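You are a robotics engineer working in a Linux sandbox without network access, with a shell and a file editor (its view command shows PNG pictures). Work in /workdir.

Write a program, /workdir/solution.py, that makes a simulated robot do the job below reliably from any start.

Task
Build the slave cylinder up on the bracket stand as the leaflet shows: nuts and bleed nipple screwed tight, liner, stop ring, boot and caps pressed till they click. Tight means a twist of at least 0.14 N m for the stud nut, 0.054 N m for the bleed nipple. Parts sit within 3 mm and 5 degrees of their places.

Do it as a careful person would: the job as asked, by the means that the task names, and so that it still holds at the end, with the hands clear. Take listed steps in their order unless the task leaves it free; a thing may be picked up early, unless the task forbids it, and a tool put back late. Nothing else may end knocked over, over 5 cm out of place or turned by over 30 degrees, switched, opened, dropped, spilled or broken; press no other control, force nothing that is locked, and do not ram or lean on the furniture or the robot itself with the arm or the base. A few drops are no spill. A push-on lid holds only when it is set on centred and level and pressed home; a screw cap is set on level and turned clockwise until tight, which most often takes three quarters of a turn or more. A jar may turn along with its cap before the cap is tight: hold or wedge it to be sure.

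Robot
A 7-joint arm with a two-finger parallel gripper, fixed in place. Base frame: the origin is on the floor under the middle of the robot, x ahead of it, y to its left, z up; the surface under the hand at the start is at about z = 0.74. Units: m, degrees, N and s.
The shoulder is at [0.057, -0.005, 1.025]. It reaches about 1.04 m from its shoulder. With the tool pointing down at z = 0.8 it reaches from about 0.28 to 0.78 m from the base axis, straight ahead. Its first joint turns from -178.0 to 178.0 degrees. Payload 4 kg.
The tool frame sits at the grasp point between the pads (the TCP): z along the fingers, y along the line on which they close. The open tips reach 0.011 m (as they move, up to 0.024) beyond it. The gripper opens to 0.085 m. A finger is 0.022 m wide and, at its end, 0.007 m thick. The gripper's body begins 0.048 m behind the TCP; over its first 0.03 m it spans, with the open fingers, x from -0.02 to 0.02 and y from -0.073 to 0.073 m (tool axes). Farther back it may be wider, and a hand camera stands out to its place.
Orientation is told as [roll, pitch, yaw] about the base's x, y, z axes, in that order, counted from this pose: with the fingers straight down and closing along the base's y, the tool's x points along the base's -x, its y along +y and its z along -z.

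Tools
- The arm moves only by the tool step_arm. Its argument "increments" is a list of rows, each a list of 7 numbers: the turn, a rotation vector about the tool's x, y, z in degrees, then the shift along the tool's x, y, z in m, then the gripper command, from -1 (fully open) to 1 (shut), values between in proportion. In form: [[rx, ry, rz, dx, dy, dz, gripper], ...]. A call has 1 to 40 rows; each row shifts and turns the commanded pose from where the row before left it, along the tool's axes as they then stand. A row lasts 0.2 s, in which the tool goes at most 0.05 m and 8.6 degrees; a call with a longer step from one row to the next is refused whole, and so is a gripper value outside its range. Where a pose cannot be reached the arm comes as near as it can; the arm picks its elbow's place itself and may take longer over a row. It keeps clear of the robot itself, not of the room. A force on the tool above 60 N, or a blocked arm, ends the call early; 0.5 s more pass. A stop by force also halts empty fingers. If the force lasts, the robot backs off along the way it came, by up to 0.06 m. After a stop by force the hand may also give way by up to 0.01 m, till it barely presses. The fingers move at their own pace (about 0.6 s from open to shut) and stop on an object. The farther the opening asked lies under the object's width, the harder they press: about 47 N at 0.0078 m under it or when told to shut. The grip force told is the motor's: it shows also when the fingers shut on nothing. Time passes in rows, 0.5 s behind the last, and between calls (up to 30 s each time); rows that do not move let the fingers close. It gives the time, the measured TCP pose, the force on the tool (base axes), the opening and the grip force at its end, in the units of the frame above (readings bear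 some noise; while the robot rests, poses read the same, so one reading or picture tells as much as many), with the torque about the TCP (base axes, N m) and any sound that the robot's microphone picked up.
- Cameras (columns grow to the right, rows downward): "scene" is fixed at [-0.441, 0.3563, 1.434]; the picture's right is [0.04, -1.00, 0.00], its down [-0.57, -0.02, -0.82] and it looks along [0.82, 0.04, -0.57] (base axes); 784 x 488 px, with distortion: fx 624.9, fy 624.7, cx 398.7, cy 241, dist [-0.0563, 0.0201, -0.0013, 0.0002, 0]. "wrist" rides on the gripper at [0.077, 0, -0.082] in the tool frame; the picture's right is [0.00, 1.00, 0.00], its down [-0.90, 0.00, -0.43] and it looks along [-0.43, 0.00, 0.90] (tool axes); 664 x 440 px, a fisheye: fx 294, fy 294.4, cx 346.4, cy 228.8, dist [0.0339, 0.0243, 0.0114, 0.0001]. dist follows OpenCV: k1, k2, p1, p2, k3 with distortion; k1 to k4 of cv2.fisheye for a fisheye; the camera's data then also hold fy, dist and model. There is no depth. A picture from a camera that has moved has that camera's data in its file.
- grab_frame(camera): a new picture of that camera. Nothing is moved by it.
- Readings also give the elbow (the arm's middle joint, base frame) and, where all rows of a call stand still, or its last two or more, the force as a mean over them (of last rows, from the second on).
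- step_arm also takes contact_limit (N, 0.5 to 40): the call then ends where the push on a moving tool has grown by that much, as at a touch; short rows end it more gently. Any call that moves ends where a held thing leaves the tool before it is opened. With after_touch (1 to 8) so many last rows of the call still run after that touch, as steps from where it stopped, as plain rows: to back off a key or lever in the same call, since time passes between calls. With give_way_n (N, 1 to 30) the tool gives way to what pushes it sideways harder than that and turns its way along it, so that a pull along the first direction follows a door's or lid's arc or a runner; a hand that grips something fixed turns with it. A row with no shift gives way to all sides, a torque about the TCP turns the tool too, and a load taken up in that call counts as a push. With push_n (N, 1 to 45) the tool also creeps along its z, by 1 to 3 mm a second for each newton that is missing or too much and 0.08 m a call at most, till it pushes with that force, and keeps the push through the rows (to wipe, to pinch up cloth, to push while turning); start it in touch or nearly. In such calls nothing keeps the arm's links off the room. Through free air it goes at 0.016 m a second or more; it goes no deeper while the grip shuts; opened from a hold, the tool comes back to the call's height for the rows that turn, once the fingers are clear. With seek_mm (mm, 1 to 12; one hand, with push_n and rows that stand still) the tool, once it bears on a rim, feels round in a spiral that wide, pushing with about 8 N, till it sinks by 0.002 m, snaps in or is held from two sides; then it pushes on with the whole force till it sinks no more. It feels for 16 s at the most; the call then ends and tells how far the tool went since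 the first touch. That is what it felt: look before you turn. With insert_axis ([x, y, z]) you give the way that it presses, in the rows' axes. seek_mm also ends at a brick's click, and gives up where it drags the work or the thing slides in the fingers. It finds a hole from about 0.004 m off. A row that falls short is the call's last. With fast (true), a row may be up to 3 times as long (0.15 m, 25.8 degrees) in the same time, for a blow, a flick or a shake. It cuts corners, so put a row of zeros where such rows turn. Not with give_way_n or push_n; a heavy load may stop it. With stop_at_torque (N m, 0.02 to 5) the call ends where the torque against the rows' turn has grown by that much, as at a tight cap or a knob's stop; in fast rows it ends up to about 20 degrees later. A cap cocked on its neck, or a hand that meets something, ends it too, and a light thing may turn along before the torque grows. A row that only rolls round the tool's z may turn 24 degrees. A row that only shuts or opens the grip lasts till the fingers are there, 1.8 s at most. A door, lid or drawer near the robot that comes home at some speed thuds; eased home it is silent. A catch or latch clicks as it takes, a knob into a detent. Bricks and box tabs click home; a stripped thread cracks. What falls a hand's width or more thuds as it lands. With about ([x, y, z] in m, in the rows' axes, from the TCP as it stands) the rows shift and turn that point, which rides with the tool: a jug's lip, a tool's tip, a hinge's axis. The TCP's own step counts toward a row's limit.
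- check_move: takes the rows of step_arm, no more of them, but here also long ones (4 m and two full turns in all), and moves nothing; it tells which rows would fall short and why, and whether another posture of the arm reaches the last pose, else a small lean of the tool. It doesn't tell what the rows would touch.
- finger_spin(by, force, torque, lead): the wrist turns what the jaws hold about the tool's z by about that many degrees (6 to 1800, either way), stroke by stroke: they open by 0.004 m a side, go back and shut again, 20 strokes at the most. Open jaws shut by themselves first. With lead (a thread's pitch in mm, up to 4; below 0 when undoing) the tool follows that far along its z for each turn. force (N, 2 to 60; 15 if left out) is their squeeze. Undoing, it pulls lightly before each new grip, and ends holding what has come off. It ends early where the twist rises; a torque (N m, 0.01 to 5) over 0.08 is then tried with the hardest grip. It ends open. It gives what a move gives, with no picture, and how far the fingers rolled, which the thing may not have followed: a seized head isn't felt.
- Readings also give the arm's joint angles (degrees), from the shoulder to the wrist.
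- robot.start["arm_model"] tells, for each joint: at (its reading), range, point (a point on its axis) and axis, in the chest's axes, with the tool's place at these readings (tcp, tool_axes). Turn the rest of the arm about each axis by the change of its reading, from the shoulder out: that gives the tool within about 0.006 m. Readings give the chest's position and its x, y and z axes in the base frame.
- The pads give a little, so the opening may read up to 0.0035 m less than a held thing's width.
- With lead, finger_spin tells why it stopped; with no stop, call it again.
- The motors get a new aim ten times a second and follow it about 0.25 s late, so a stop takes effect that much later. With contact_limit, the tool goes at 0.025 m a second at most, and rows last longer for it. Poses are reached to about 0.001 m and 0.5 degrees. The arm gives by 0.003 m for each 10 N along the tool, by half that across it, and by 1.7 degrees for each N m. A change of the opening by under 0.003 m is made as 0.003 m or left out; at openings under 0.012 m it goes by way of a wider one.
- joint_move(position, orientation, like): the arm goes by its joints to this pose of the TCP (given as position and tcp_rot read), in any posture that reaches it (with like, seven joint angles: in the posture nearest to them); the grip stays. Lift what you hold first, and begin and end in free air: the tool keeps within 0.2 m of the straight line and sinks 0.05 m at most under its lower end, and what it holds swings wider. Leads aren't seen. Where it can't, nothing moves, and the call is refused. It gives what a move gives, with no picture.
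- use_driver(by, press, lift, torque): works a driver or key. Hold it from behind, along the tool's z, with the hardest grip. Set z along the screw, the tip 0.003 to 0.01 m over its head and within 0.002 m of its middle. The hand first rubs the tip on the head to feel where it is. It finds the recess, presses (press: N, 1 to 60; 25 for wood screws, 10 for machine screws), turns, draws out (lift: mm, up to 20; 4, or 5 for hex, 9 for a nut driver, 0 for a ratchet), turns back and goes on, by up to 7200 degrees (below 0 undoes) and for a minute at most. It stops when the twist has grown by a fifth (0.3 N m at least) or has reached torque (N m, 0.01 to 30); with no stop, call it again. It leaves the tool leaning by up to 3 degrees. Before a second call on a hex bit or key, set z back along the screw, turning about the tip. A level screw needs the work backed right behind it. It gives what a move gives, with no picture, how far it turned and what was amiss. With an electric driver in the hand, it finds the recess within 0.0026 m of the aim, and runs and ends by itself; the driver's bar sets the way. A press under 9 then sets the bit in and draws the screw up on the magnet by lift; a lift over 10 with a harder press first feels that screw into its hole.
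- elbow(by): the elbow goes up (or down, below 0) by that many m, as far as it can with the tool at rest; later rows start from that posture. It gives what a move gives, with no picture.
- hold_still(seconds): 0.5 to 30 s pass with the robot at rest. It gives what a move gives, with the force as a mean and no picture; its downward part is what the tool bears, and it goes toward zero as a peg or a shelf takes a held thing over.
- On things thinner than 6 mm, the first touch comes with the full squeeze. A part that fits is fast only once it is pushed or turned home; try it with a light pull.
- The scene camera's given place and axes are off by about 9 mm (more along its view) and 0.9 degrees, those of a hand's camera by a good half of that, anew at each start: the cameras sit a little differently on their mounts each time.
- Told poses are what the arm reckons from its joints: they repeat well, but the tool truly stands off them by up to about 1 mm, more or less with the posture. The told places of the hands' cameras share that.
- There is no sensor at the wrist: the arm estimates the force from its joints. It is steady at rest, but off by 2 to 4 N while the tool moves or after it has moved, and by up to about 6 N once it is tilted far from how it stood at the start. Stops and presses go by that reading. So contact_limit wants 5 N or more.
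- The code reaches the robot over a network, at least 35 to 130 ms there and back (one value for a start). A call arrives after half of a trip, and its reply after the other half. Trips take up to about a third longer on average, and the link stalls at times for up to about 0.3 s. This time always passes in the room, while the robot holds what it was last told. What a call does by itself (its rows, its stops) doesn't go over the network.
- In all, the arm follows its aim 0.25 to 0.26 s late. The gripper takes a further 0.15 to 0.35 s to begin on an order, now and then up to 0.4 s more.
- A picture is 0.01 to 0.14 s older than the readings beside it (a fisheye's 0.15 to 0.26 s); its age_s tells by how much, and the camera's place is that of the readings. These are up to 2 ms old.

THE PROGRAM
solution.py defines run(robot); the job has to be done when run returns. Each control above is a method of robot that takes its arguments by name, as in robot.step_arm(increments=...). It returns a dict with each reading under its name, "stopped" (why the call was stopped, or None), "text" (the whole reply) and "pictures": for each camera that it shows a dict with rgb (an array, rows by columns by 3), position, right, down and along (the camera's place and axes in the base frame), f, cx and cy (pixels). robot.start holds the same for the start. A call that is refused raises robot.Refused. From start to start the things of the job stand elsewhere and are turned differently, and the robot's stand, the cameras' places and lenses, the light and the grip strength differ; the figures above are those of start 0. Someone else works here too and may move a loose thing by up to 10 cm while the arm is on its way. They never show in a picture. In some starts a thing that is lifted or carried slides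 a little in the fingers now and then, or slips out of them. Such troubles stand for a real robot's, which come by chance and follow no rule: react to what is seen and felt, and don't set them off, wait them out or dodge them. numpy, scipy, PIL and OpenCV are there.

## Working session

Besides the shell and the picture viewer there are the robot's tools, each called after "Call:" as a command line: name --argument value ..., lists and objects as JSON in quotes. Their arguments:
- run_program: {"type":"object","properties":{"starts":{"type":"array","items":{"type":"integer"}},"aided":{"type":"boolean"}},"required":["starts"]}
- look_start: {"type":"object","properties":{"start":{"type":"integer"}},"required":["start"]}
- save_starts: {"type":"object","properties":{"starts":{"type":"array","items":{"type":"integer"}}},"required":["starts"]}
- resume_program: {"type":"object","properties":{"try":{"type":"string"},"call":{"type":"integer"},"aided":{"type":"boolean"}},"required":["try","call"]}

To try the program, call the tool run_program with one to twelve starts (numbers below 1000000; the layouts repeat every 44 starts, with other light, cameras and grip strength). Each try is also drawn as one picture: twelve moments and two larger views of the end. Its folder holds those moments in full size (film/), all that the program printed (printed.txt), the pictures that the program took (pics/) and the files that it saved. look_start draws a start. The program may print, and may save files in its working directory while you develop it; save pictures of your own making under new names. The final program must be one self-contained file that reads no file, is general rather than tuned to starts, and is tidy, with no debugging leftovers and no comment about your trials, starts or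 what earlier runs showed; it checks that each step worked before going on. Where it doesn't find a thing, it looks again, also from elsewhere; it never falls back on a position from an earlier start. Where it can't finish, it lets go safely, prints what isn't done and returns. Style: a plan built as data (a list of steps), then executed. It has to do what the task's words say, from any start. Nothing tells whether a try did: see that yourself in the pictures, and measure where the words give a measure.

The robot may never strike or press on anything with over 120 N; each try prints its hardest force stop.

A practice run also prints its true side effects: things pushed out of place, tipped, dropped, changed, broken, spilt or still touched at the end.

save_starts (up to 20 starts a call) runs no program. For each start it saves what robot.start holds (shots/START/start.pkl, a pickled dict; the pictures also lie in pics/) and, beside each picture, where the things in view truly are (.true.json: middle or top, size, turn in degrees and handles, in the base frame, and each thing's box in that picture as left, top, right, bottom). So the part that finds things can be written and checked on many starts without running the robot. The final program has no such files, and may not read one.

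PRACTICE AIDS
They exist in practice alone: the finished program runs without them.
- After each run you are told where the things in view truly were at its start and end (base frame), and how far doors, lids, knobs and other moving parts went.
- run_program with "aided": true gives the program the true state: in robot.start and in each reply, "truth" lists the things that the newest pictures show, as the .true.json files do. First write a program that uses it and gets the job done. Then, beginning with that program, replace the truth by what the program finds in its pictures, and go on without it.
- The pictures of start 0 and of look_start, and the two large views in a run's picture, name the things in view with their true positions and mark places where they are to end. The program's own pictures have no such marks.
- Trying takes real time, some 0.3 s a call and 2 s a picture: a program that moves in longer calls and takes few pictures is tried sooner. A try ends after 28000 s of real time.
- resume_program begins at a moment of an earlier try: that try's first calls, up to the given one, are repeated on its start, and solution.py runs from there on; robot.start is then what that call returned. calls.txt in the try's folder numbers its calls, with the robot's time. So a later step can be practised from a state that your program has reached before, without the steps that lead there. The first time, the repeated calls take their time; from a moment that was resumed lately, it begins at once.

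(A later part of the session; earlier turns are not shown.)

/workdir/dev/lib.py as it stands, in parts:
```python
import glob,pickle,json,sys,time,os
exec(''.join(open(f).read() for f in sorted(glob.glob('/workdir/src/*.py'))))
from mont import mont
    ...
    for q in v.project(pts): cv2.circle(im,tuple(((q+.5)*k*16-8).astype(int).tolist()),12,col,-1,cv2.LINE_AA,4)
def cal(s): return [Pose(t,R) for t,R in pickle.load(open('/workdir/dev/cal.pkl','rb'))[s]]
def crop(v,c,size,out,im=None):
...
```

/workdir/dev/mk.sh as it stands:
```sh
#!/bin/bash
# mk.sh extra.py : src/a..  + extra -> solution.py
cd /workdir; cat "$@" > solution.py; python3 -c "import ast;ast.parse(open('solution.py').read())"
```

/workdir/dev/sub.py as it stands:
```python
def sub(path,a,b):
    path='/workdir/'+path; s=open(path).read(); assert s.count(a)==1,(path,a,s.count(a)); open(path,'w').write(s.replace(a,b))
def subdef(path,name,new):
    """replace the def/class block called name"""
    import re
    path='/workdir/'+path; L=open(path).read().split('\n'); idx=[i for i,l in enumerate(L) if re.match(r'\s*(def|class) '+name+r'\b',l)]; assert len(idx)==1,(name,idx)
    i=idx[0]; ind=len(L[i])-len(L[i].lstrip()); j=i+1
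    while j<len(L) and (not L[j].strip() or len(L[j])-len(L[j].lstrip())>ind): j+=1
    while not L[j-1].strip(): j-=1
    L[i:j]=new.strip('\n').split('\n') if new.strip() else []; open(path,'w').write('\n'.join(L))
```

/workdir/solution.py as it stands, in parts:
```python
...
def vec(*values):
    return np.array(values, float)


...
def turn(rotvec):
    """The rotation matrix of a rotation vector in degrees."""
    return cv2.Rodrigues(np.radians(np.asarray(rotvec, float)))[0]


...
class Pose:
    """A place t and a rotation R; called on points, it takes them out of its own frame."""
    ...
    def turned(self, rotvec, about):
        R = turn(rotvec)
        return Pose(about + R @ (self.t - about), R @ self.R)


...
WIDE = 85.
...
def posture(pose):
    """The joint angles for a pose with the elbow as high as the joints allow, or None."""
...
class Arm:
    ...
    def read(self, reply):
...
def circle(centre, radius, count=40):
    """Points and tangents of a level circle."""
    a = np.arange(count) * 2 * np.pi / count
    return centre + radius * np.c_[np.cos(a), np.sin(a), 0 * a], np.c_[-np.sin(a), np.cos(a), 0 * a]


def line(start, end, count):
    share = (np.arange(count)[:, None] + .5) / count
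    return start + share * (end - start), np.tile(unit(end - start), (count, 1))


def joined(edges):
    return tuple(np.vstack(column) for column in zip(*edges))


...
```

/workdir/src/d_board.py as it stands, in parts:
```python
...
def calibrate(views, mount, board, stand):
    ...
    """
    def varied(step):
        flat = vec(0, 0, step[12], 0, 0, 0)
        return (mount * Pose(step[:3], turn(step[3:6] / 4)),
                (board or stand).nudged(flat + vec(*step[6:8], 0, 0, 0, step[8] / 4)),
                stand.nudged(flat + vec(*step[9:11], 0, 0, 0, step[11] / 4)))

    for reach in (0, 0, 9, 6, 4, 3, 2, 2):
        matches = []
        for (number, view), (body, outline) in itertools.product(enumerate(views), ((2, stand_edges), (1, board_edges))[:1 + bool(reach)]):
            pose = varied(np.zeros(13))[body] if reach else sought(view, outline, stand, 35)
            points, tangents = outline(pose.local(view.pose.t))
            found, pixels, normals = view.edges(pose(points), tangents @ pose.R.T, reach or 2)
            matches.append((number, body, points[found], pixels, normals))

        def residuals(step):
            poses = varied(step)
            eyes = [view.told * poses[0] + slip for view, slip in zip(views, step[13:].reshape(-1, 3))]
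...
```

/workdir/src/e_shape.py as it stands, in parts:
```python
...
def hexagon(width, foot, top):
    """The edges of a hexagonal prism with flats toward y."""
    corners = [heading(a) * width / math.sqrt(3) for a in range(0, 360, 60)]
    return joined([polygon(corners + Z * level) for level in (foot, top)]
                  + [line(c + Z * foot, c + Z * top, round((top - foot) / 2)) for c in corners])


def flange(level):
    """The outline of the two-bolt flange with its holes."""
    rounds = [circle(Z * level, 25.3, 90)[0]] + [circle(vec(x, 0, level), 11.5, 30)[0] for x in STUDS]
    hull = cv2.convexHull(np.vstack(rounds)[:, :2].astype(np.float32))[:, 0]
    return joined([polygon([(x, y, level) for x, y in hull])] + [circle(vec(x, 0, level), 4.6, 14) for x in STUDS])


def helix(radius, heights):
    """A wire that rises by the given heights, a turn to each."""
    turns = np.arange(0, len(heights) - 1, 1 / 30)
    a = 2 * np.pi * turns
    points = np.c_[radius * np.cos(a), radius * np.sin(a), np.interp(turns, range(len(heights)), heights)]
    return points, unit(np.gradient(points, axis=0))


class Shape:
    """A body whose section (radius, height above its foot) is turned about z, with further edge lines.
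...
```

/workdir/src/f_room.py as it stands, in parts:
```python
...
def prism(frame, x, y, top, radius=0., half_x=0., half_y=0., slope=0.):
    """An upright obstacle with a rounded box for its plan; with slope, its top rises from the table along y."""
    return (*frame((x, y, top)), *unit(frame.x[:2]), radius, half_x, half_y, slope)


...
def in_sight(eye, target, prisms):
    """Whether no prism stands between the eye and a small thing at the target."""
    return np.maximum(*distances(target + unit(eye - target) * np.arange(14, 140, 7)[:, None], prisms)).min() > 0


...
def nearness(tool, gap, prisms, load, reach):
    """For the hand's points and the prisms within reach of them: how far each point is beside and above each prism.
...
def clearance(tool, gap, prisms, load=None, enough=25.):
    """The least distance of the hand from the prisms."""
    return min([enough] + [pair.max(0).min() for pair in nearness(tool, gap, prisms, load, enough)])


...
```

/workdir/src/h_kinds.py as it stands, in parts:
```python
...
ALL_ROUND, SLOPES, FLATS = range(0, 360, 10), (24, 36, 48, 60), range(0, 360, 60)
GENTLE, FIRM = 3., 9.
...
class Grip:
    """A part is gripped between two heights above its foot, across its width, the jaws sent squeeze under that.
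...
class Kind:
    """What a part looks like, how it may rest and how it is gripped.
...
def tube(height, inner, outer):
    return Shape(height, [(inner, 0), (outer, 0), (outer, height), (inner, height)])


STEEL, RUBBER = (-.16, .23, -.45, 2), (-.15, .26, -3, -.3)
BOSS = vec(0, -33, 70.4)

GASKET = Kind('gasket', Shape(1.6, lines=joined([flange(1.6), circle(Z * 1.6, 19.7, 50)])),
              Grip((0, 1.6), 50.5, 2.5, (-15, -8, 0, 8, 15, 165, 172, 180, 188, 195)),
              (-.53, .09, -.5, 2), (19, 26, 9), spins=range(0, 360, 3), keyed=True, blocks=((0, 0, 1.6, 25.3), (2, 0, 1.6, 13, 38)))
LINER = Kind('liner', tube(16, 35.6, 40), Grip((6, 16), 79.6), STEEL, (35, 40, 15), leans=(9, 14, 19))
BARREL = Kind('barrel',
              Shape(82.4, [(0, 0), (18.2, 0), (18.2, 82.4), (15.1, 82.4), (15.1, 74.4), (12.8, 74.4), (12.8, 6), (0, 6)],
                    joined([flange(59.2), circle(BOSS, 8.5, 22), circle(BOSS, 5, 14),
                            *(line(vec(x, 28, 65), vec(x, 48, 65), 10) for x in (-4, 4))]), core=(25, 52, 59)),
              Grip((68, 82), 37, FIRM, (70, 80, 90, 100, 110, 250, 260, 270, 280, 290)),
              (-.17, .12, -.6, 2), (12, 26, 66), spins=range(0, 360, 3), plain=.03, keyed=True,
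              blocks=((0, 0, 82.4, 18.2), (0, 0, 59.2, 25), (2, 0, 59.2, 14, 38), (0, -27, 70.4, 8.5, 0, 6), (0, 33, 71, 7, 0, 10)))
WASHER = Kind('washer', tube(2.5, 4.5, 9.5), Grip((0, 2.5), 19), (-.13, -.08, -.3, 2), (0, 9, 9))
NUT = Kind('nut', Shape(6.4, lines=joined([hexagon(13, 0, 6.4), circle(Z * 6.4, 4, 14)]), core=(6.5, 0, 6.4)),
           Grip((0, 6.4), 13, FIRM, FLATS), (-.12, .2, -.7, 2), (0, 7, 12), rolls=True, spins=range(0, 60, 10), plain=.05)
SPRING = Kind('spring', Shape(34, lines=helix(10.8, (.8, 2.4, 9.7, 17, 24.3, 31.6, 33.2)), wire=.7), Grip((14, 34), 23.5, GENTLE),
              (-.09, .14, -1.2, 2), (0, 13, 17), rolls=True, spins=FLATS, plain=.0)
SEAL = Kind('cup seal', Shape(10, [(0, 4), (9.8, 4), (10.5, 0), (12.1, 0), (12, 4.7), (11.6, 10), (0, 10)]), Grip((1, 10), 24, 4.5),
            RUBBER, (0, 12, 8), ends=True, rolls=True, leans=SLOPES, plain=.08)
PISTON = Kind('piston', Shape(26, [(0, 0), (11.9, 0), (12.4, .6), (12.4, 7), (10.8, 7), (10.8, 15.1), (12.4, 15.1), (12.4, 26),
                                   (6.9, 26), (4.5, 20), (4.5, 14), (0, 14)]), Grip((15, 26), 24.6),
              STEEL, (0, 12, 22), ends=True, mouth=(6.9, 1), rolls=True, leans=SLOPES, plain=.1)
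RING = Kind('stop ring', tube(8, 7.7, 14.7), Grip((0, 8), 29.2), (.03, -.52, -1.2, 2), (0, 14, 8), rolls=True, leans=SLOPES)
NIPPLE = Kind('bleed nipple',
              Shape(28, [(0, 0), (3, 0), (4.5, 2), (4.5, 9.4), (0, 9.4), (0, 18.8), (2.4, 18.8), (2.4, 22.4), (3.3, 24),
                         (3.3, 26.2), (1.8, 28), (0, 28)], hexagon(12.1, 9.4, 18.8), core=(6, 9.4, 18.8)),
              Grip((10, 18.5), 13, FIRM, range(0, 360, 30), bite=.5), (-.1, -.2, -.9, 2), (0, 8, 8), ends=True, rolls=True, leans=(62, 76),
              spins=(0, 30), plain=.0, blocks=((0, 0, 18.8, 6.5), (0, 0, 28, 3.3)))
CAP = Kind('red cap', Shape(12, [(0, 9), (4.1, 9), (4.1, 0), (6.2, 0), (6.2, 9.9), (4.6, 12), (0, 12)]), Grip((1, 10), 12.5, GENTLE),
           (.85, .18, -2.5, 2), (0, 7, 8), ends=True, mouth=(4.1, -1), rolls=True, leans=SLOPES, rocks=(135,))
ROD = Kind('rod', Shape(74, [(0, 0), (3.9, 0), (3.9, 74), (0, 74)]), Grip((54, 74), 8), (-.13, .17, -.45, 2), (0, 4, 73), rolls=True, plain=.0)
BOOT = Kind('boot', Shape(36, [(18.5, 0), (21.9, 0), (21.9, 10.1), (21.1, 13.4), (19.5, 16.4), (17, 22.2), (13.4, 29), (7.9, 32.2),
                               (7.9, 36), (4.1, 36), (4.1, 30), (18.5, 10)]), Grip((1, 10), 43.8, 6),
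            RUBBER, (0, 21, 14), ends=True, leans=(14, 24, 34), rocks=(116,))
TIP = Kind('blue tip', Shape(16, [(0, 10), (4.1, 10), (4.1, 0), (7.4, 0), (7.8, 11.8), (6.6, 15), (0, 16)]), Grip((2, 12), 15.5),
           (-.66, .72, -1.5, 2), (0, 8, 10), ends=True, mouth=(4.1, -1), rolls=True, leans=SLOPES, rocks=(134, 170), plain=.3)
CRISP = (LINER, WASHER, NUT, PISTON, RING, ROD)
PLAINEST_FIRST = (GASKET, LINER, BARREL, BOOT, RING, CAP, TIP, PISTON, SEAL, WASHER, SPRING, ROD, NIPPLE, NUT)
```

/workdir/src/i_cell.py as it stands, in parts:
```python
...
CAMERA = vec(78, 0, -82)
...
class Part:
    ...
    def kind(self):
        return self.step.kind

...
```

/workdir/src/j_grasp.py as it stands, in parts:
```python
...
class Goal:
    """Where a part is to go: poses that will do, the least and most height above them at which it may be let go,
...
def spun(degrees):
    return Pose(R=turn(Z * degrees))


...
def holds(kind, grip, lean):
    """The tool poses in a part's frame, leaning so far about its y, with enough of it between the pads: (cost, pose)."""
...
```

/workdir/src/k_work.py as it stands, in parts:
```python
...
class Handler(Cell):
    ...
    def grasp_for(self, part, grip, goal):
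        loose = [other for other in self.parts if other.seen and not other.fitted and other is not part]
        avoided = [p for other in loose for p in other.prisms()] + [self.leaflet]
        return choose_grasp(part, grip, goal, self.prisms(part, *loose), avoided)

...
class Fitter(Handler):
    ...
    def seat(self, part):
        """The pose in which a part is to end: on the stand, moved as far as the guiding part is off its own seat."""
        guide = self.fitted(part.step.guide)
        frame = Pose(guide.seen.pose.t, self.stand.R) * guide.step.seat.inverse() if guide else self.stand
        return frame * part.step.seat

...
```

```bash
cd /workdir; cat src/e_shape.py src/f_room.py; dev/mk.sh src/*.py; awk 'length>130{print FILENAME":"FNR": "length}' src/*.py | wc -l;  awk 'length>140{print FILENAME":"FNR": "length}' src/*.py; python - <<'E'
import ast,re
s=open('/workdir/solution.py').read(); t=ast.parse(s)
names=set()
for n in ast.walk(t):
    if isinstance(n,(ast.FunctionDef,ast.ClassDef)): names.add(n.name)
    if isinstance(n,ast.Name) and isinstance(n.ctx,ast.Store): names.add(n.id)
    if isinstance(n,ast.Attribute) and isinstance(n.ctx,ast.Store): names.add(n.attr)
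    if isinstance(n,ast.alias): names.add(n.asname or n.name)
print([n for n in names if len(re.findall(r'\b'+re.escape(n)+r'\b',s))<2])
# unused locals / args
for f in ast.walk(t):
    if isinstance(f,ast.FunctionDef):
        st={n.id for n in ast.walk(f) if isinstance(n,ast.Name) and isinstance(n.ctx,ast.Store)}|{a.arg for a in f.args.args}
        ld={n.id for n in ast.walk(f) if isinstance(n,ast.Name) and isinstance(n.ctx,ast.Load)}
        u=st-ld-{'_','self'}
        if u: print(f.name,u)
E
```

```text
# ---------------------------------------------------------------- shapes of the parts

def polygon(corners, spacing=2.):
    corners = vec(*corners)
    return joined([line(a, b, max(1, round(norm(b - a) / spacing))) for a, b in zip(corners, np.roll(corners, -1, 0))])


def hexagon(width, foot, top):
    """The edges of a hexagonal prism with flats toward y."""
    corners = [heading(a) * width / math.sqrt(3) for a in range(0, 360, 60)]
    return joined([polygon(corners + Z * level) for level in (foot, top)]
                  + [line(c + Z * foot, c + Z * top, round((top - foot) / 2)) for c in corners])


def flange(level):
    """The outline of the two-bolt flange with its holes."""
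    rounds = [circle(Z * level, 25.3, 90)[0]] + [circle(vec(x, 0, level), 11.5, 30)[0] for x in STUDS]
    hull = cv2.convexHull(np.vstack(rounds)[:, :2].astype(np.float32))[:, 0]
    return joined([polygon([(x, y, level) for x, y in hull])] + [circle(vec(x, 0, level), 4.6, 14) for x in STUDS])


def helix(radius, heights):
    """A wire that rises by the given heights, a turn to each."""
    turns = np.arange(0, len(heights) - 1, 1 / 30)
    a = 2 * np.pi * turns
    points = np.c_[radius * np.cos(a), radius * np.sin(a), np.interp(turns, range(len(heights)), heights)]
    return points, unit(np.gradient(points, axis=0))


class Shape:
    """A body whose section (radius, height above its foot) is turned about z, with further edge lines.

    Its frame lies on the axis at half its height. Core is a stretch (radius, from, to) that hides
    what is behind it without showing edges; wire is the radius of the lines, where they are wires.
    """

    def __init__(self, height, section=(), lines=None, core=None, wire=0.):
        self.height, self.wire = height, wire
        middle = vec(0, height / 2)
        self.lines = (lines[0] - Z * height / 2, lines[1]) if lines else (np.zeros((0, 3)),) * 2
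        corners = vec(*section).reshape(-1, 2) - middle
        self.radius = max([*corners[:, 0], *norm(self.lines[0][:, :2])]) + wire
        solid = np.zeros((round(height * 4) + 9, round(self.radius * 4) + 9), np.uint8)
        for outline in [corners] * bool(section) + ([vec((0, core[1]), core[:2], core[::2], (0, core[2])) - middle] if core else []):
            cv2.fillPoly(solid, [(4 * (outline + middle + (0, 1))).round().astype(np.int32)], 1)
        self.solid = cv2.erode(solid, np.ones((3, 3))) > 0
        along = unit(np.roll(corners, -1, 0) - corners)
        normals = along[:, ::-1] * (1, -1)
        rims, sides = [np.zeros((0, 7))], [np.zeros((0, 4))]
        for k, (corner, following) in enumerate(zip(corners, np.roll(corners, -1, 0))):
            if corner[0] > 0:
                count = max(14, round(corner[0] * 3))
                rims.append([(*corner, a, *normals[k - 1], *normals[k]) for a in np.arange(count) * 2 * np.pi / count])
            count = round(abs(following[1] - corner[1]) / 1.8)
            if normals[k, 0] > 0 and count:
                sides.append([(*point, *normals[k]) for point in line(corner, following, count)[0]])
        self.rims, self.sides = np.vstack(rims).T, np.vstack(sides).T
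        r, h, a = self.rims[:3]
        self.hull = np.vstack([np.c_[r * np.cos(a), r * np.sin(a), h], self.lines[0] * (1 + wire / self.radius), -Z * height / 2])

    def outline(self, eye):
        """The points and tangents of the edges that show from eye."""
        distance, toward = norm(eye[:2]) + 1e-6, math.atan2(eye[1], eye[0])
        r, h, a, r1, h1, r2, h2 = self.rims
        out, up = distance * np.cos(a - toward) - r, eye[2] - h
        first, second = r1 * out + h1 * up > 0, r2 * out + h2 * up > 0
        shown = (first != second) | (first & (r1 * r2 + h1 * h2 < .75))
        r, h, a = r[shown], h[shown], a[shown]
        edges = [(np.c_[r * np.cos(a), r * np.sin(a), h], np.c_[-np.sin(a), np.cos(a), 0 * a])]
        r, h, out, up = self.sides
        cosine = (r - up * (eye[2] - h) / out) / distance
        r, h, out, up, cosine = (column[abs(cosine) < 1] for column in (r, h, out, up, cosine))
        for a in (toward + np.arccos(cosine), toward - np.arccos(cosine)):
            edges.append((np.c_[r * np.cos(a), r * np.sin(a), h], np.c_[-up * np.cos(a), -up * np.sin(a), out]))
        points, tangents = self.lines
        aside = self.wire * unit(np.cross(tangents, eye - points))
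        edges += [(points + aside, tangents), (points - aside, tangents)][:1 + bool(self.wire)]
        points, tangents = joined(edges)
        shown = ~self.hides(points, eye, np.geomspace(.8, 1.5 * self.radius + self.height / 2, 14))
        return points[shown], tangents[shown]

    def hides(self, points, eye, distances):
        """Which points have the body in their line of sight, at any of these distances from them."""
        way = points[:, None] + unit(eye - points)[:, None] * distances[:, None]
        rows = np.clip(4 * way[..., 2] + 2 * self.height + 4.5, 0, len(self.solid) - 1).astype(int)
        columns = np.minimum(4 * norm(way[..., :2]) + .5, self.solid.shape[1] - 1).astype(int)
        return self.solid[rows, columns].any(1)


# ---------------------------------------------------------------- room for the hand

def prism(frame, x, y, top, radius=0., half_x=0., half_y=0., slope=0.):
    """An upright obstacle with a rounded box for its plan; with slope, its top rises from the table along y."""
    return (*frame((x, y, top)), *unit(frame.x[:2]), radius, half_x, half_y, slope)


def slab(frame, x0, x1, y0, y1, top):
    return prism(frame, (x0 + x1) / 2, (y0 + y1) / 2, top, 0, (x1 - x0) / 2, (y1 - y0) / 2)


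def distances(points, prisms):
    """How far each point lies beside and above each prism."""
    x, y, top, cos, sin, radius, half_x, half_y, slope = np.asarray(prisms, np.float32).T[:, :, None]
    px, py, pz = np.asarray(points, np.float32).reshape(-1, 3).T
    along, across = (px - x) * cos + (py - y) * sin, (py - y) * cos - (px - x) * sin
    a, b = abs(along) - half_x, abs(across) - half_y
    beside = np.hypot(np.maximum(a, 0), np.maximum(b, 0)) + np.minimum(np.maximum(a, b), 0) - radius
    above = pz - top
    if slope.any():
        on_slope = (pz - BOARD_LEVEL + BOARD_THICKNESS - slope * (across + half_y)) / np.hypot(1, slope)
        above = np.where(slope > 0, np.maximum(above, on_slope), above)
    return beside, above


def in_sight(eye, target, prisms):
    """Whether no prism stands between the eye and a small thing at the target."""
    return np.maximum(*distances(target + unit(eye - target) * np.arange(14, 140, 7)[:, None], prisms)).min() > 0


@functools.lru_cache(60)
def hand_balls(gap):
    """Points on the hand's faces, and the margin that each needs for the spaces between them."""
    points, margins = [], []
    for number, block in enumerate(hand_blocks(gap)):
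        spacing, margin = (3.5, 0) if number in (0, 1, 4, 5) else (7, 1) if number < 9 else (14, 6)
        cube = block.reshape(2, 2, 2, 3)
        counts = [math.ceil(norm(np.diff(cube, axis=k)).max() / spacing) + 1 for k in range(3)]
        shares = np.stack(np.meshgrid(*(np.linspace(0, 1, n) for n in counts)), -1).reshape(-1, 3)
        shares = shares[((shares == 0) | (shares == 1)).any(1)]
        points.append(np.einsum('na,nb,nc,abcd->nd', *(np.c_[1 - s, s] for s in shares.T), cube))
        margins.append(np.full(len(shares), margin))
    return np.vstack(points), np.concatenate(margins)


def nearness(tool, gap, prisms, load, reach):
    """For the hand's points and the prisms within reach of them: how far each point is beside and above each prism.

    load is what the hand holds, as points in the tool frame.
    """
    points, margins = hand_balls(round(gap))
    if load is not None:
        points, margins = np.vstack([points, load]), np.r_[margins, np.ones(len(load))]
    points, prisms = tool(points), np.asarray(prisms)
    for low, high in ((-np.inf, 20), (20, 125), (125, np.inf)):
        near = points[:, 2] - margins < BOARD_LEVEL + high + reach
        if near.any():
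            middle = points[near].mean(0)
            around = distances(middle, prisms)[0][:, 0] < norm(points[near] - middle).max() + margins.max() + reach
            group = prisms[around & (prisms[:, 2] > BOARD_LEVEL + low) & (prisms[:, 2] <= BOARD_LEVEL + high)]
            if len(group):
                yield np.array(distances(points[near], group)) - margins[near]


def clearance(tool, gap, prisms, load=None, enough=25.):
    """The least distance of the hand from the prisms."""
    return min([enough] + [pair.max(0).min() for pair in nearness(tool, gap, prisms, load, enough)])


def lift_needed(tool, gap, prisms, load=None, margin=.9):
    """How far the hand has to go up to clear the prisms by this margin."""
    return max([0] + [((margin - above) * (beside < margin)).max() for beside, above in nearness(tool, gap, prisms, load, margin)])


def between(start, end, share):
    spin = Rotation.from_matrix(end.R @ start.R.T).as_rotvec(degrees=True)
    return start.nudged(share * np.r_[end.t - start.t, spin])


def raised(pose, height):
    """The pose lifted to at least this height, and drawn toward or away from the shoulder to stay in reach."""
    lifted = pose + Z * max(0, height - pose.t[2])
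    outward = unit((pose.t - WRIST_TO_TCP * pose.z - SHOULDER) * (1, 1, 0))
    for shift in (0, -15, 15, -30, 30, -50, 50, -75, 75, -110, 110):
        if posture(lifted + outward * shift) is not None:
            return lifted + outward * shift
    return None


def board_prisms(board):
    """The bench, the wall beside it, the board and the holders on it, and the spanner."""
    return [slab(board, -900, 900, -900, 900, -BOARD_THICKNESS), slab(board, 660, 900, -900, 900, 900),
            slab(board, *BOARD, 0),
            *(prism(board, x, 35, 7.7, 0, 4.5, 29) for x in (-333, -277)), prism(board, -305, 35, 7.7, 0, 28, 10),
            *(prism(board, x, y, 7.7, 6) for x in (-315, -265) for y in (-65, -120)),
            prism(board, -185, -80, 25, 24), prism(board, -240, -180, 25, 18), prism(board, -240, -180, 121, 10, 35),
            prism(board, 219, -110, 10, 11), prism(board, 219, 43, 12, 7.5), prism(board, 355, 45, 16, 12.5)]


def stand_prisms(stand):
    """The stand with its bracket, bolt heads and studs."""
    rounds = ((*BIG_BORE[:2], 51), (28, -3, 57), (62, -6, 52), (86, -8, 44), (106, -2, 31), (124, -3, 21.5))
    return [slab(stand, *STAND_BASE, STAND_BASE_TOP), *(prism(stand, x, y, BRACKET_TOP, radius) for x, y, radius in rounds),
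            prism(stand, -77, 20, 74, 14), prism(stand, -2, 50, 74, 14),
            *(prism(stand, SMALL_BORE[0] + x, SMALL_BORE[1], STUD_TOP, 4) for x in STUDS)]


def locate_leaflet(views, board):
    """The prism of the leaflet, which leans back from a foot line behind the board."""
    box, pixel = (-560, 620, 90, 300), 3
    table, white, shown = board(grid(box, pixel) - Z * BOARD_THICKNESS), 0, 0
    for view in views:
        colours, seen = plan_view(view, view.tones, table)
        white, shown = white + seen * ((colours[..., 1] > .15) & (colours[..., 1] + colours[..., 2] > .1)), shown + seen
    sheet = cv2.morphologyEx((white > .6 * shown).astype(np.uint8), cv2.MORPH_CLOSE, np.ones((5, 9)))
    count, labels, stats, _ = cv2.connectedComponentsWithStats(sheet)
    if count < 2:
        return slab(board, -560, 620, 300, 500, 240)
    sheet = labels == 1 + stats[1:, cv2.CC_STAT_AREA].argmax()
    columns = np.flatnonzero(sheet.any(0))
    front = np.c_[columns, sheet.argmax(0)[columns]] * pixel + box[::2]
    best = None
    for yaw in np.arange(-30, 30.1, .5):
        along, across = (front @ turn(Z * yaw)[:2, :2]).T
        foot = np.percentile(across, 5)
        on_line = abs(across - foot) < 4
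        if best is None or on_line.sum() > best[0]:
            best = on_line.sum(), yaw, foot, along[across < foot + 25]
    _, yaw, foot, along = best
    return prism(board * Pose(R=turn(Z * yaw)), (along.min() + along.max()) / 2, foot + 97, 240, 0, np.ptp(along) / 2 + 12, 100, 1.5)
16
src/h_kinds.py:100: 143
['__add__', 'on_level', '__call__', '__mul__']
```

```bash
cd /workdir; grep -n "\.ray(\|on_level\|\.turned(" src/*.py dev/hook.py; python - <<'E'
import sys; sys.path.insert(0,'/workdir/dev')
from sub import *
subdef('src/c_view.py','on_level',''); subdef('src/c_view.py','ray',''); subdef('src/a_geom.py','turned','')
import glob,re
fs=sorted(glob.glob('/workdir/src/*.py'))
for f in fs:
    s=open(f).read().strip('\n')
    s=re.sub(r'\n{3,}(?=    )','\n\n',s); s=re.sub(r'\n{4,}','\n\n\n',s)
    open(f,'w').write(s+('\n\n\n' if f!=fs[-1] else '\n'))
E
awk 'length>130{print FILENAME":"FNR": "$0}' src/*.py
```

```text
src/c_view.py:41:    def on_level(self, pixels, height):
src/c_view.py:42:        ray = self.ray(pixels)
src/d_board.py:82:         for (number, view), (body, outline) in itertools.product(enumerate(views), ((2, stand_edges), (1, board_edges))[:1 + bool(reach)]):
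src/e_shape.py:44:         for outline in [corners] * bool(section) + ([vec((0, core[1]), core[:2], core[::2], (0, core[2])) - middle] if core else []):
src/f_room.py:72:     return max([0] + [((margin - above) * (beside < margin)).max() for beside, above in nearness(tool, gap, prisms, load, margin)])
src/f_room.py:130:     return prism(board * Pose(R=turn(Z * yaw)), (along.min() + along.max()) / 2, foot + 97, 240, 0, np.ptp(along) / 2 + 12, 100, 1.5)
src/h_kinds.py:58:             grips.append(Grip((length / 2 - 3, length / 2 + 3), span, max(0, span - length) + GENTLE, skew=skew, play=max(0, play)))
src/h_kinds.py:71:               (-.53, .09, -.5, 2), (19, 26, 9), spins=range(0, 360, 3), keyed=True, blocks=((0, 0, 1.6, 25.3), (2, 0, 1.6, 13, 38)))
src/h_kinds.py:79:               blocks=((0, 0, 82.4, 18.2), (0, 0, 59.2, 25), (2, 0, 59.2, 14, 38), (0, -27, 70.4, 8.5, 0, 6), (0, 33, 71, 7, 0, 10)))
src/h_kinds.py:85: SEAL = Kind('cup seal', Shape(10, [(0, 4), (9.8, 4), (10.5, 0), (12.1, 0), (12, 4.7), (11.6, 10), (0, 10)]), Grip((1, 10), 24, 4.5),
src/h_kinds.py:94:               Grip((10, 18.5), 13, FIRM, range(0, 360, 30), bite=.5), (-.1, -.2, -.9, 2), (0, 8, 8), ends=True, rolls=True, leans=(62, 76),
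src/h_kinds.py:96: CAP = Kind('red cap', Shape(12, [(0, 9), (4.1, 9), (4.1, 0), (6.2, 0), (6.2, 9.9), (4.6, 12), (0, 12)]), Grip((1, 10), 12.5, GENTLE),
src/h_kinds.py:98: ROD = Kind('rod', Shape(74, [(0, 0), (3.9, 0), (3.9, 74), (0, 74)]), Grip((54, 74), 8), (-.13, .17, -.45, 2), (0, 4, 73), rolls=True, plain=.0)
src/h_kinds.py:99: BOOT = Kind('boot', Shape(36, [(18.5, 0), (21.9, 0), (21.9, 10.1), (21.1, 13.4), (19.5, 16.4), (17, 22.2), (13.4, 29), (7.9, 32.2),
src/i_cell.py:147:             if posture(pose) is not None and in_sight(pose(CAMERA), target, screens) and clearance(pose, WIDE, prisms, self.load) > 12:
src/j_grasp.py:121:             options += [(cost + more, lean, spin, hold) for more, hold in holds(kind, grip, lean) if turned(hold(tips))[:, 2].min() > floor]
src/k_work.py:257:             grasp = self.grasp_for(part, part.kind.grip, Goal([self.seat(part) * spun(a) for a in step.spins], step.drop, step.slant))
src/l_plan.py:8:     finish: what fastens and checks it. guide: the fitted part that it goes in or on. spins: the turns about its axis that will do.
```

```bash
cd /workdir; python - <<'E'
import sys; sys.path.insert(0,'/workdir/dev')
from sub import *
sub('src/d_board.py','''        matches = []
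        for (number, view), (body, outline) in itertools.product(enumerate(views), ((2, stand_edges), (1, board_edges))[:1 + bool(reach)]):''','''        matches, bodies = [], [(2, stand_edges), (1, board_edges)] if reach else [(2, stand_edges)]
        for (number, view), (body, outline) in itertools.product(enumerate(views), bodies):''')
sub('src/e_shape.py','''        for outline in [corners] * bool(section) + ([vec((0, core[1]), core[:2], core[::2], (0, core[2])) - middle] if core else []):''','''        cores = [vec((0, core[1]), core[:2], core[::2], (0, core[2])) - middle] if core else []
        for outline in [corners] * bool(section) + cores:''')
sub('src/f_room.py','''    return max([0] + [((margin - above) * (beside < margin)).max() for beside, above in nearness(tool, gap, prisms, load, margin)])''','''    near = nearness(tool, gap, prisms, load, margin)
    return max([0] + [((margin - above) * (beside < margin)).max() for beside, above in near])''')
sub('src/f_room.py','''    return prism(board * Pose(R=turn(Z * yaw)), (along.min() + along.max()) / 2, foot + 97, 240, 0, np.ptp(along) / 2 + 12, 100, 1.5)''','''    middle, half_width = (along.min() + along.max()) / 2, np.ptp(along) / 2
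    return prism(board * Pose(R=turn(Z * yaw)), middle, foot + 97, 240, 0, half_width + 12, 100, 1.5)''')
sub('src/h_kinds.py','''            grips.append(Grip((length / 2 - 3, length / 2 + 3), span, max(0, span - length) + GENTLE, skew=skew, play=max(0, play)))''','''            squeeze = max(0, span - length) + GENTLE
            grips.append(Grip((length / 2 - 3, length / 2 + 3), span, squeeze, skew=skew, play=max(0, play)))''')
s=open('/workdir/src/h_kinds.py').read()
a=s.index("GASKET = Kind("); b=s.index("CRISP = ")
s=s[:a]+'''GASKET = Kind('gasket', Shape(1.6, lines=joined([flange(1.6), circle(Z * 1.6, 19.7, 50)])),
              Grip((0, 1.6), 50.5, 2.5, (-15, -8, 0, 8, 15, 165, 172, 180, 188, 195)),
              (-.53, .09, -.5, 2), (19, 26, 9), spins=range(0, 360, 3), keyed=True,
              blocks=((0, 0, 1.6, 25.3), (2, 0, 1.6, 13, 38)))
LINER = Kind('liner', tube(16, 35.6, 40), Grip((6, 16), 79.6), STEEL, (35, 40, 15), leans=(9, 14, 19))
BARREL = Kind('barrel',
              Shape(82.4, [(0, 0), (18.2, 0), (18.2, 82.4), (15.1, 82.4), (15.1, 74.4), (12.8, 74.4), (12.8, 6), (0, 6)],
                    joined([flange(59.2), circle(BOSS, 8.5, 22), circle(BOSS, 5, 14),
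                            *(line(vec(x, 28, 65), vec(x, 48, 65), 10) for x in (-4, 4))]), core=(25, 52, 59)),
              Grip((68, 82), 37, FIRM, (70, 80, 90, 100, 110, 250, 260, 270, 280, 290)),
              (-.17, .12, -.6, 2), (12, 26, 66), spins=range(0, 360, 3), plain=.03, keyed=True,
              blocks=((0, 0, 82.4, 18.2), (0, 0, 59.2, 25), (2, 0, 59.2, 14, 38),
                      (0, -27, 70.4, 8.5, 0, 6), (0, 33, 71, 7, 0, 10)))
WASHER = Kind('washer', tube(2.5, 4.5, 9.5), Grip((0, 2.5), 19), (-.13, -.08, -.3, 2), (0, 9, 9))
NUT = Kind('nut', Shape(6.4, lines=joined([hexagon(13, 0, 6.4), circle(Z * 6.4, 4, 14)]), core=(6.5, 0, 6.4)),
           Grip((0, 6.4), 13, FIRM, FLATS),
           (-.12, .2, -.7, 2), (0, 7, 12), rolls=True, spins=range(0, 60, 10), plain=.05)
SPRING = Kind('spring', Shape(34, lines=helix(10.8, (.8, 2.4, 9.7, 17, 24.3, 31.6, 33.2)), wire=.7),
              Grip((14, 34), 23.5, GENTLE),
              (-.09, .14, -1.2, 2), (0, 13, 17), rolls=True, spins=FLATS, plain=.0)
SEAL = Kind('cup seal', Shape(10, [(0, 4), (9.8, 4), (10.5, 0), (12.1, 0), (12, 4.7), (11.6, 10), (0, 10)]),
            Grip((1, 10), 24, 4.5),
            RUBBER, (0, 12, 8), ends=True, rolls=True, leans=SLOPES, plain=.08)
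PISTON = Kind('piston', Shape(26, [(0, 0), (11.9, 0), (12.4, .6), (12.4, 7), (10.8, 7), (10.8, 15.1), (12.4, 15.1),
                                   (12.4, 26), (6.9, 26), (4.5, 20), (4.5, 14), (0, 14)]),
              Grip((15, 26), 24.6),
              STEEL, (0, 12, 22), ends=True, mouth=(6.9, 1), rolls=True, leans=SLOPES, plain=.1)
RING = Kind('stop ring', tube(8, 7.7, 14.7), Grip((0, 8), 29.2), (.03, -.52, -1.2, 2), (0, 14, 8), rolls=True, leans=SLOPES)
NIPPLE = Kind('bleed nipple',
              Shape(28, [(0, 0), (3, 0), (4.5, 2), (4.5, 9.4), (0, 9.4), (0, 18.8), (2.4, 18.8), (2.4, 22.4), (3.3, 24),
                         (3.3, 26.2), (1.8, 28), (0, 28)], hexagon(12.1, 9.4, 18.8), core=(6, 9.4, 18.8)),
              Grip((10, 18.5), 13, FIRM, range(0, 360, 30), bite=.5),
              (-.1, -.2, -.9, 2), (0, 8, 8), ends=True, rolls=True, leans=(62, 76), spins=(0, 30), plain=.0,
              blocks=((0, 0, 18.8, 6.5), (0, 0, 28, 3.3)))
CAP = Kind('red cap', Shape(12, [(0, 9), (4.1, 9), (4.1, 0), (6.2, 0), (6.2, 9.9), (4.6, 12), (0, 12)]),
           Grip((1, 10), 12.5, GENTLE),
           (.85, .18, -2.5, 2), (0, 7, 8), ends=True, mouth=(4.1, -1), rolls=True, leans=SLOPES, rocks=(135,))
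ROD = Kind('rod', Shape(74, [(0, 0), (3.9, 0), (3.9, 74), (0, 74)]), Grip((54, 74), 8),
           (-.13, .17, -.45, 2), (0, 4, 73), rolls=True, plain=.0)
BOOT = Kind('boot', Shape(36, [(18.5, 0), (21.9, 0), (21.9, 10.1), (21.1, 13.4), (19.5, 16.4), (17, 22.2), (13.4, 29),
                               (7.9, 32.2), (7.9, 36), (4.1, 36), (4.1, 30), (18.5, 10)]),
            Grip((1, 10), 43.8, 6),
            RUBBER, (0, 21, 14), ends=True, leans=(14, 24, 34), rocks=(116,))
TIP = Kind('blue tip', Shape(16, [(0, 10), (4.1, 10), (4.1, 0), (7.4, 0), (7.8, 11.8), (6.6, 15), (0, 16)]),
           Grip((2, 12), 15.5),
           (-.66, .72, -1.5, 2), (0, 8, 10), ends=True, mouth=(4.1, -1), rolls=True, leans=SLOPES, rocks=(134, 170), plain=.3)

'''+s[b:]
open('/workdir/src/h_kinds.py','w').write(s)
sub('src/i_cell.py','''            if posture(pose) is not None and in_sight(pose(CAMERA), target, screens) and clearance(pose, WIDE, prisms, self.load) > 12:''','''            if (posture(pose) is not None and in_sight(pose(CAMERA), target, screens)
                    and clearance(pose, WIDE, prisms, self.load) > 12):''')
sub('src/j_grasp.py','''            options += [(cost + more, lean, spin, hold) for more, hold in holds(kind, grip, lean) if turned(hold(tips))[:, 2].min() > floor]''','''            options += [(cost + more, lean, spin, hold) for more, hold in holds(kind, grip, lean)
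                        if turned(hold(tips))[:, 2].min() > floor]''')
sub('src/k_work.py','''            grasp = self.grasp_for(part, part.kind.grip, Goal([self.seat(part) * spun(a) for a in step.spins], step.drop, step.slant))''','''            goal = Goal([self.seat(part) * spun(a) for a in step.spins], step.drop, step.slant)
            grasp = self.grasp_for(part, part.kind.grip, goal)''')
sub('src/l_plan.py','''    finish: what fastens and checks it. guide: the fitted part that it goes in or on. spins: the turns about its axis that will do.
    thrust: the push with which it is pressed on while it is still held. slant: how far the fingers may lean as they set it in.''','''    finish: what fastens and checks it. guide: the fitted part that it goes in or on.
    spins: the turns about its axis that will do. thrust: the push with which it is pressed on while it is still held.
    slant: how far the fingers may lean as they set it in.''')
E
dev/mk.sh src/*.py; awk 'length>130' solution.py | wc -l; wc solution.py
# the parts' data must be unchanged by the re-wrapping
python - <<'E'
import ast
def kinds(p):
    t=ast.parse(open(p).read()); return [ast.dump(n) for n in t.body if isinstance(n,ast.Assign)]
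print(kinds('/workdir/src/h_kinds.py')==kinds('/tmp/src_bak8/h_kinds.py'))
E
python -c "
import solution; print(len(solution.PLAN))"; diff -r /tmp/src_bak8 src | grep -c '^[<>]'
```

```text
0
  1996  13199 100251 solution.py
True
16
124
```

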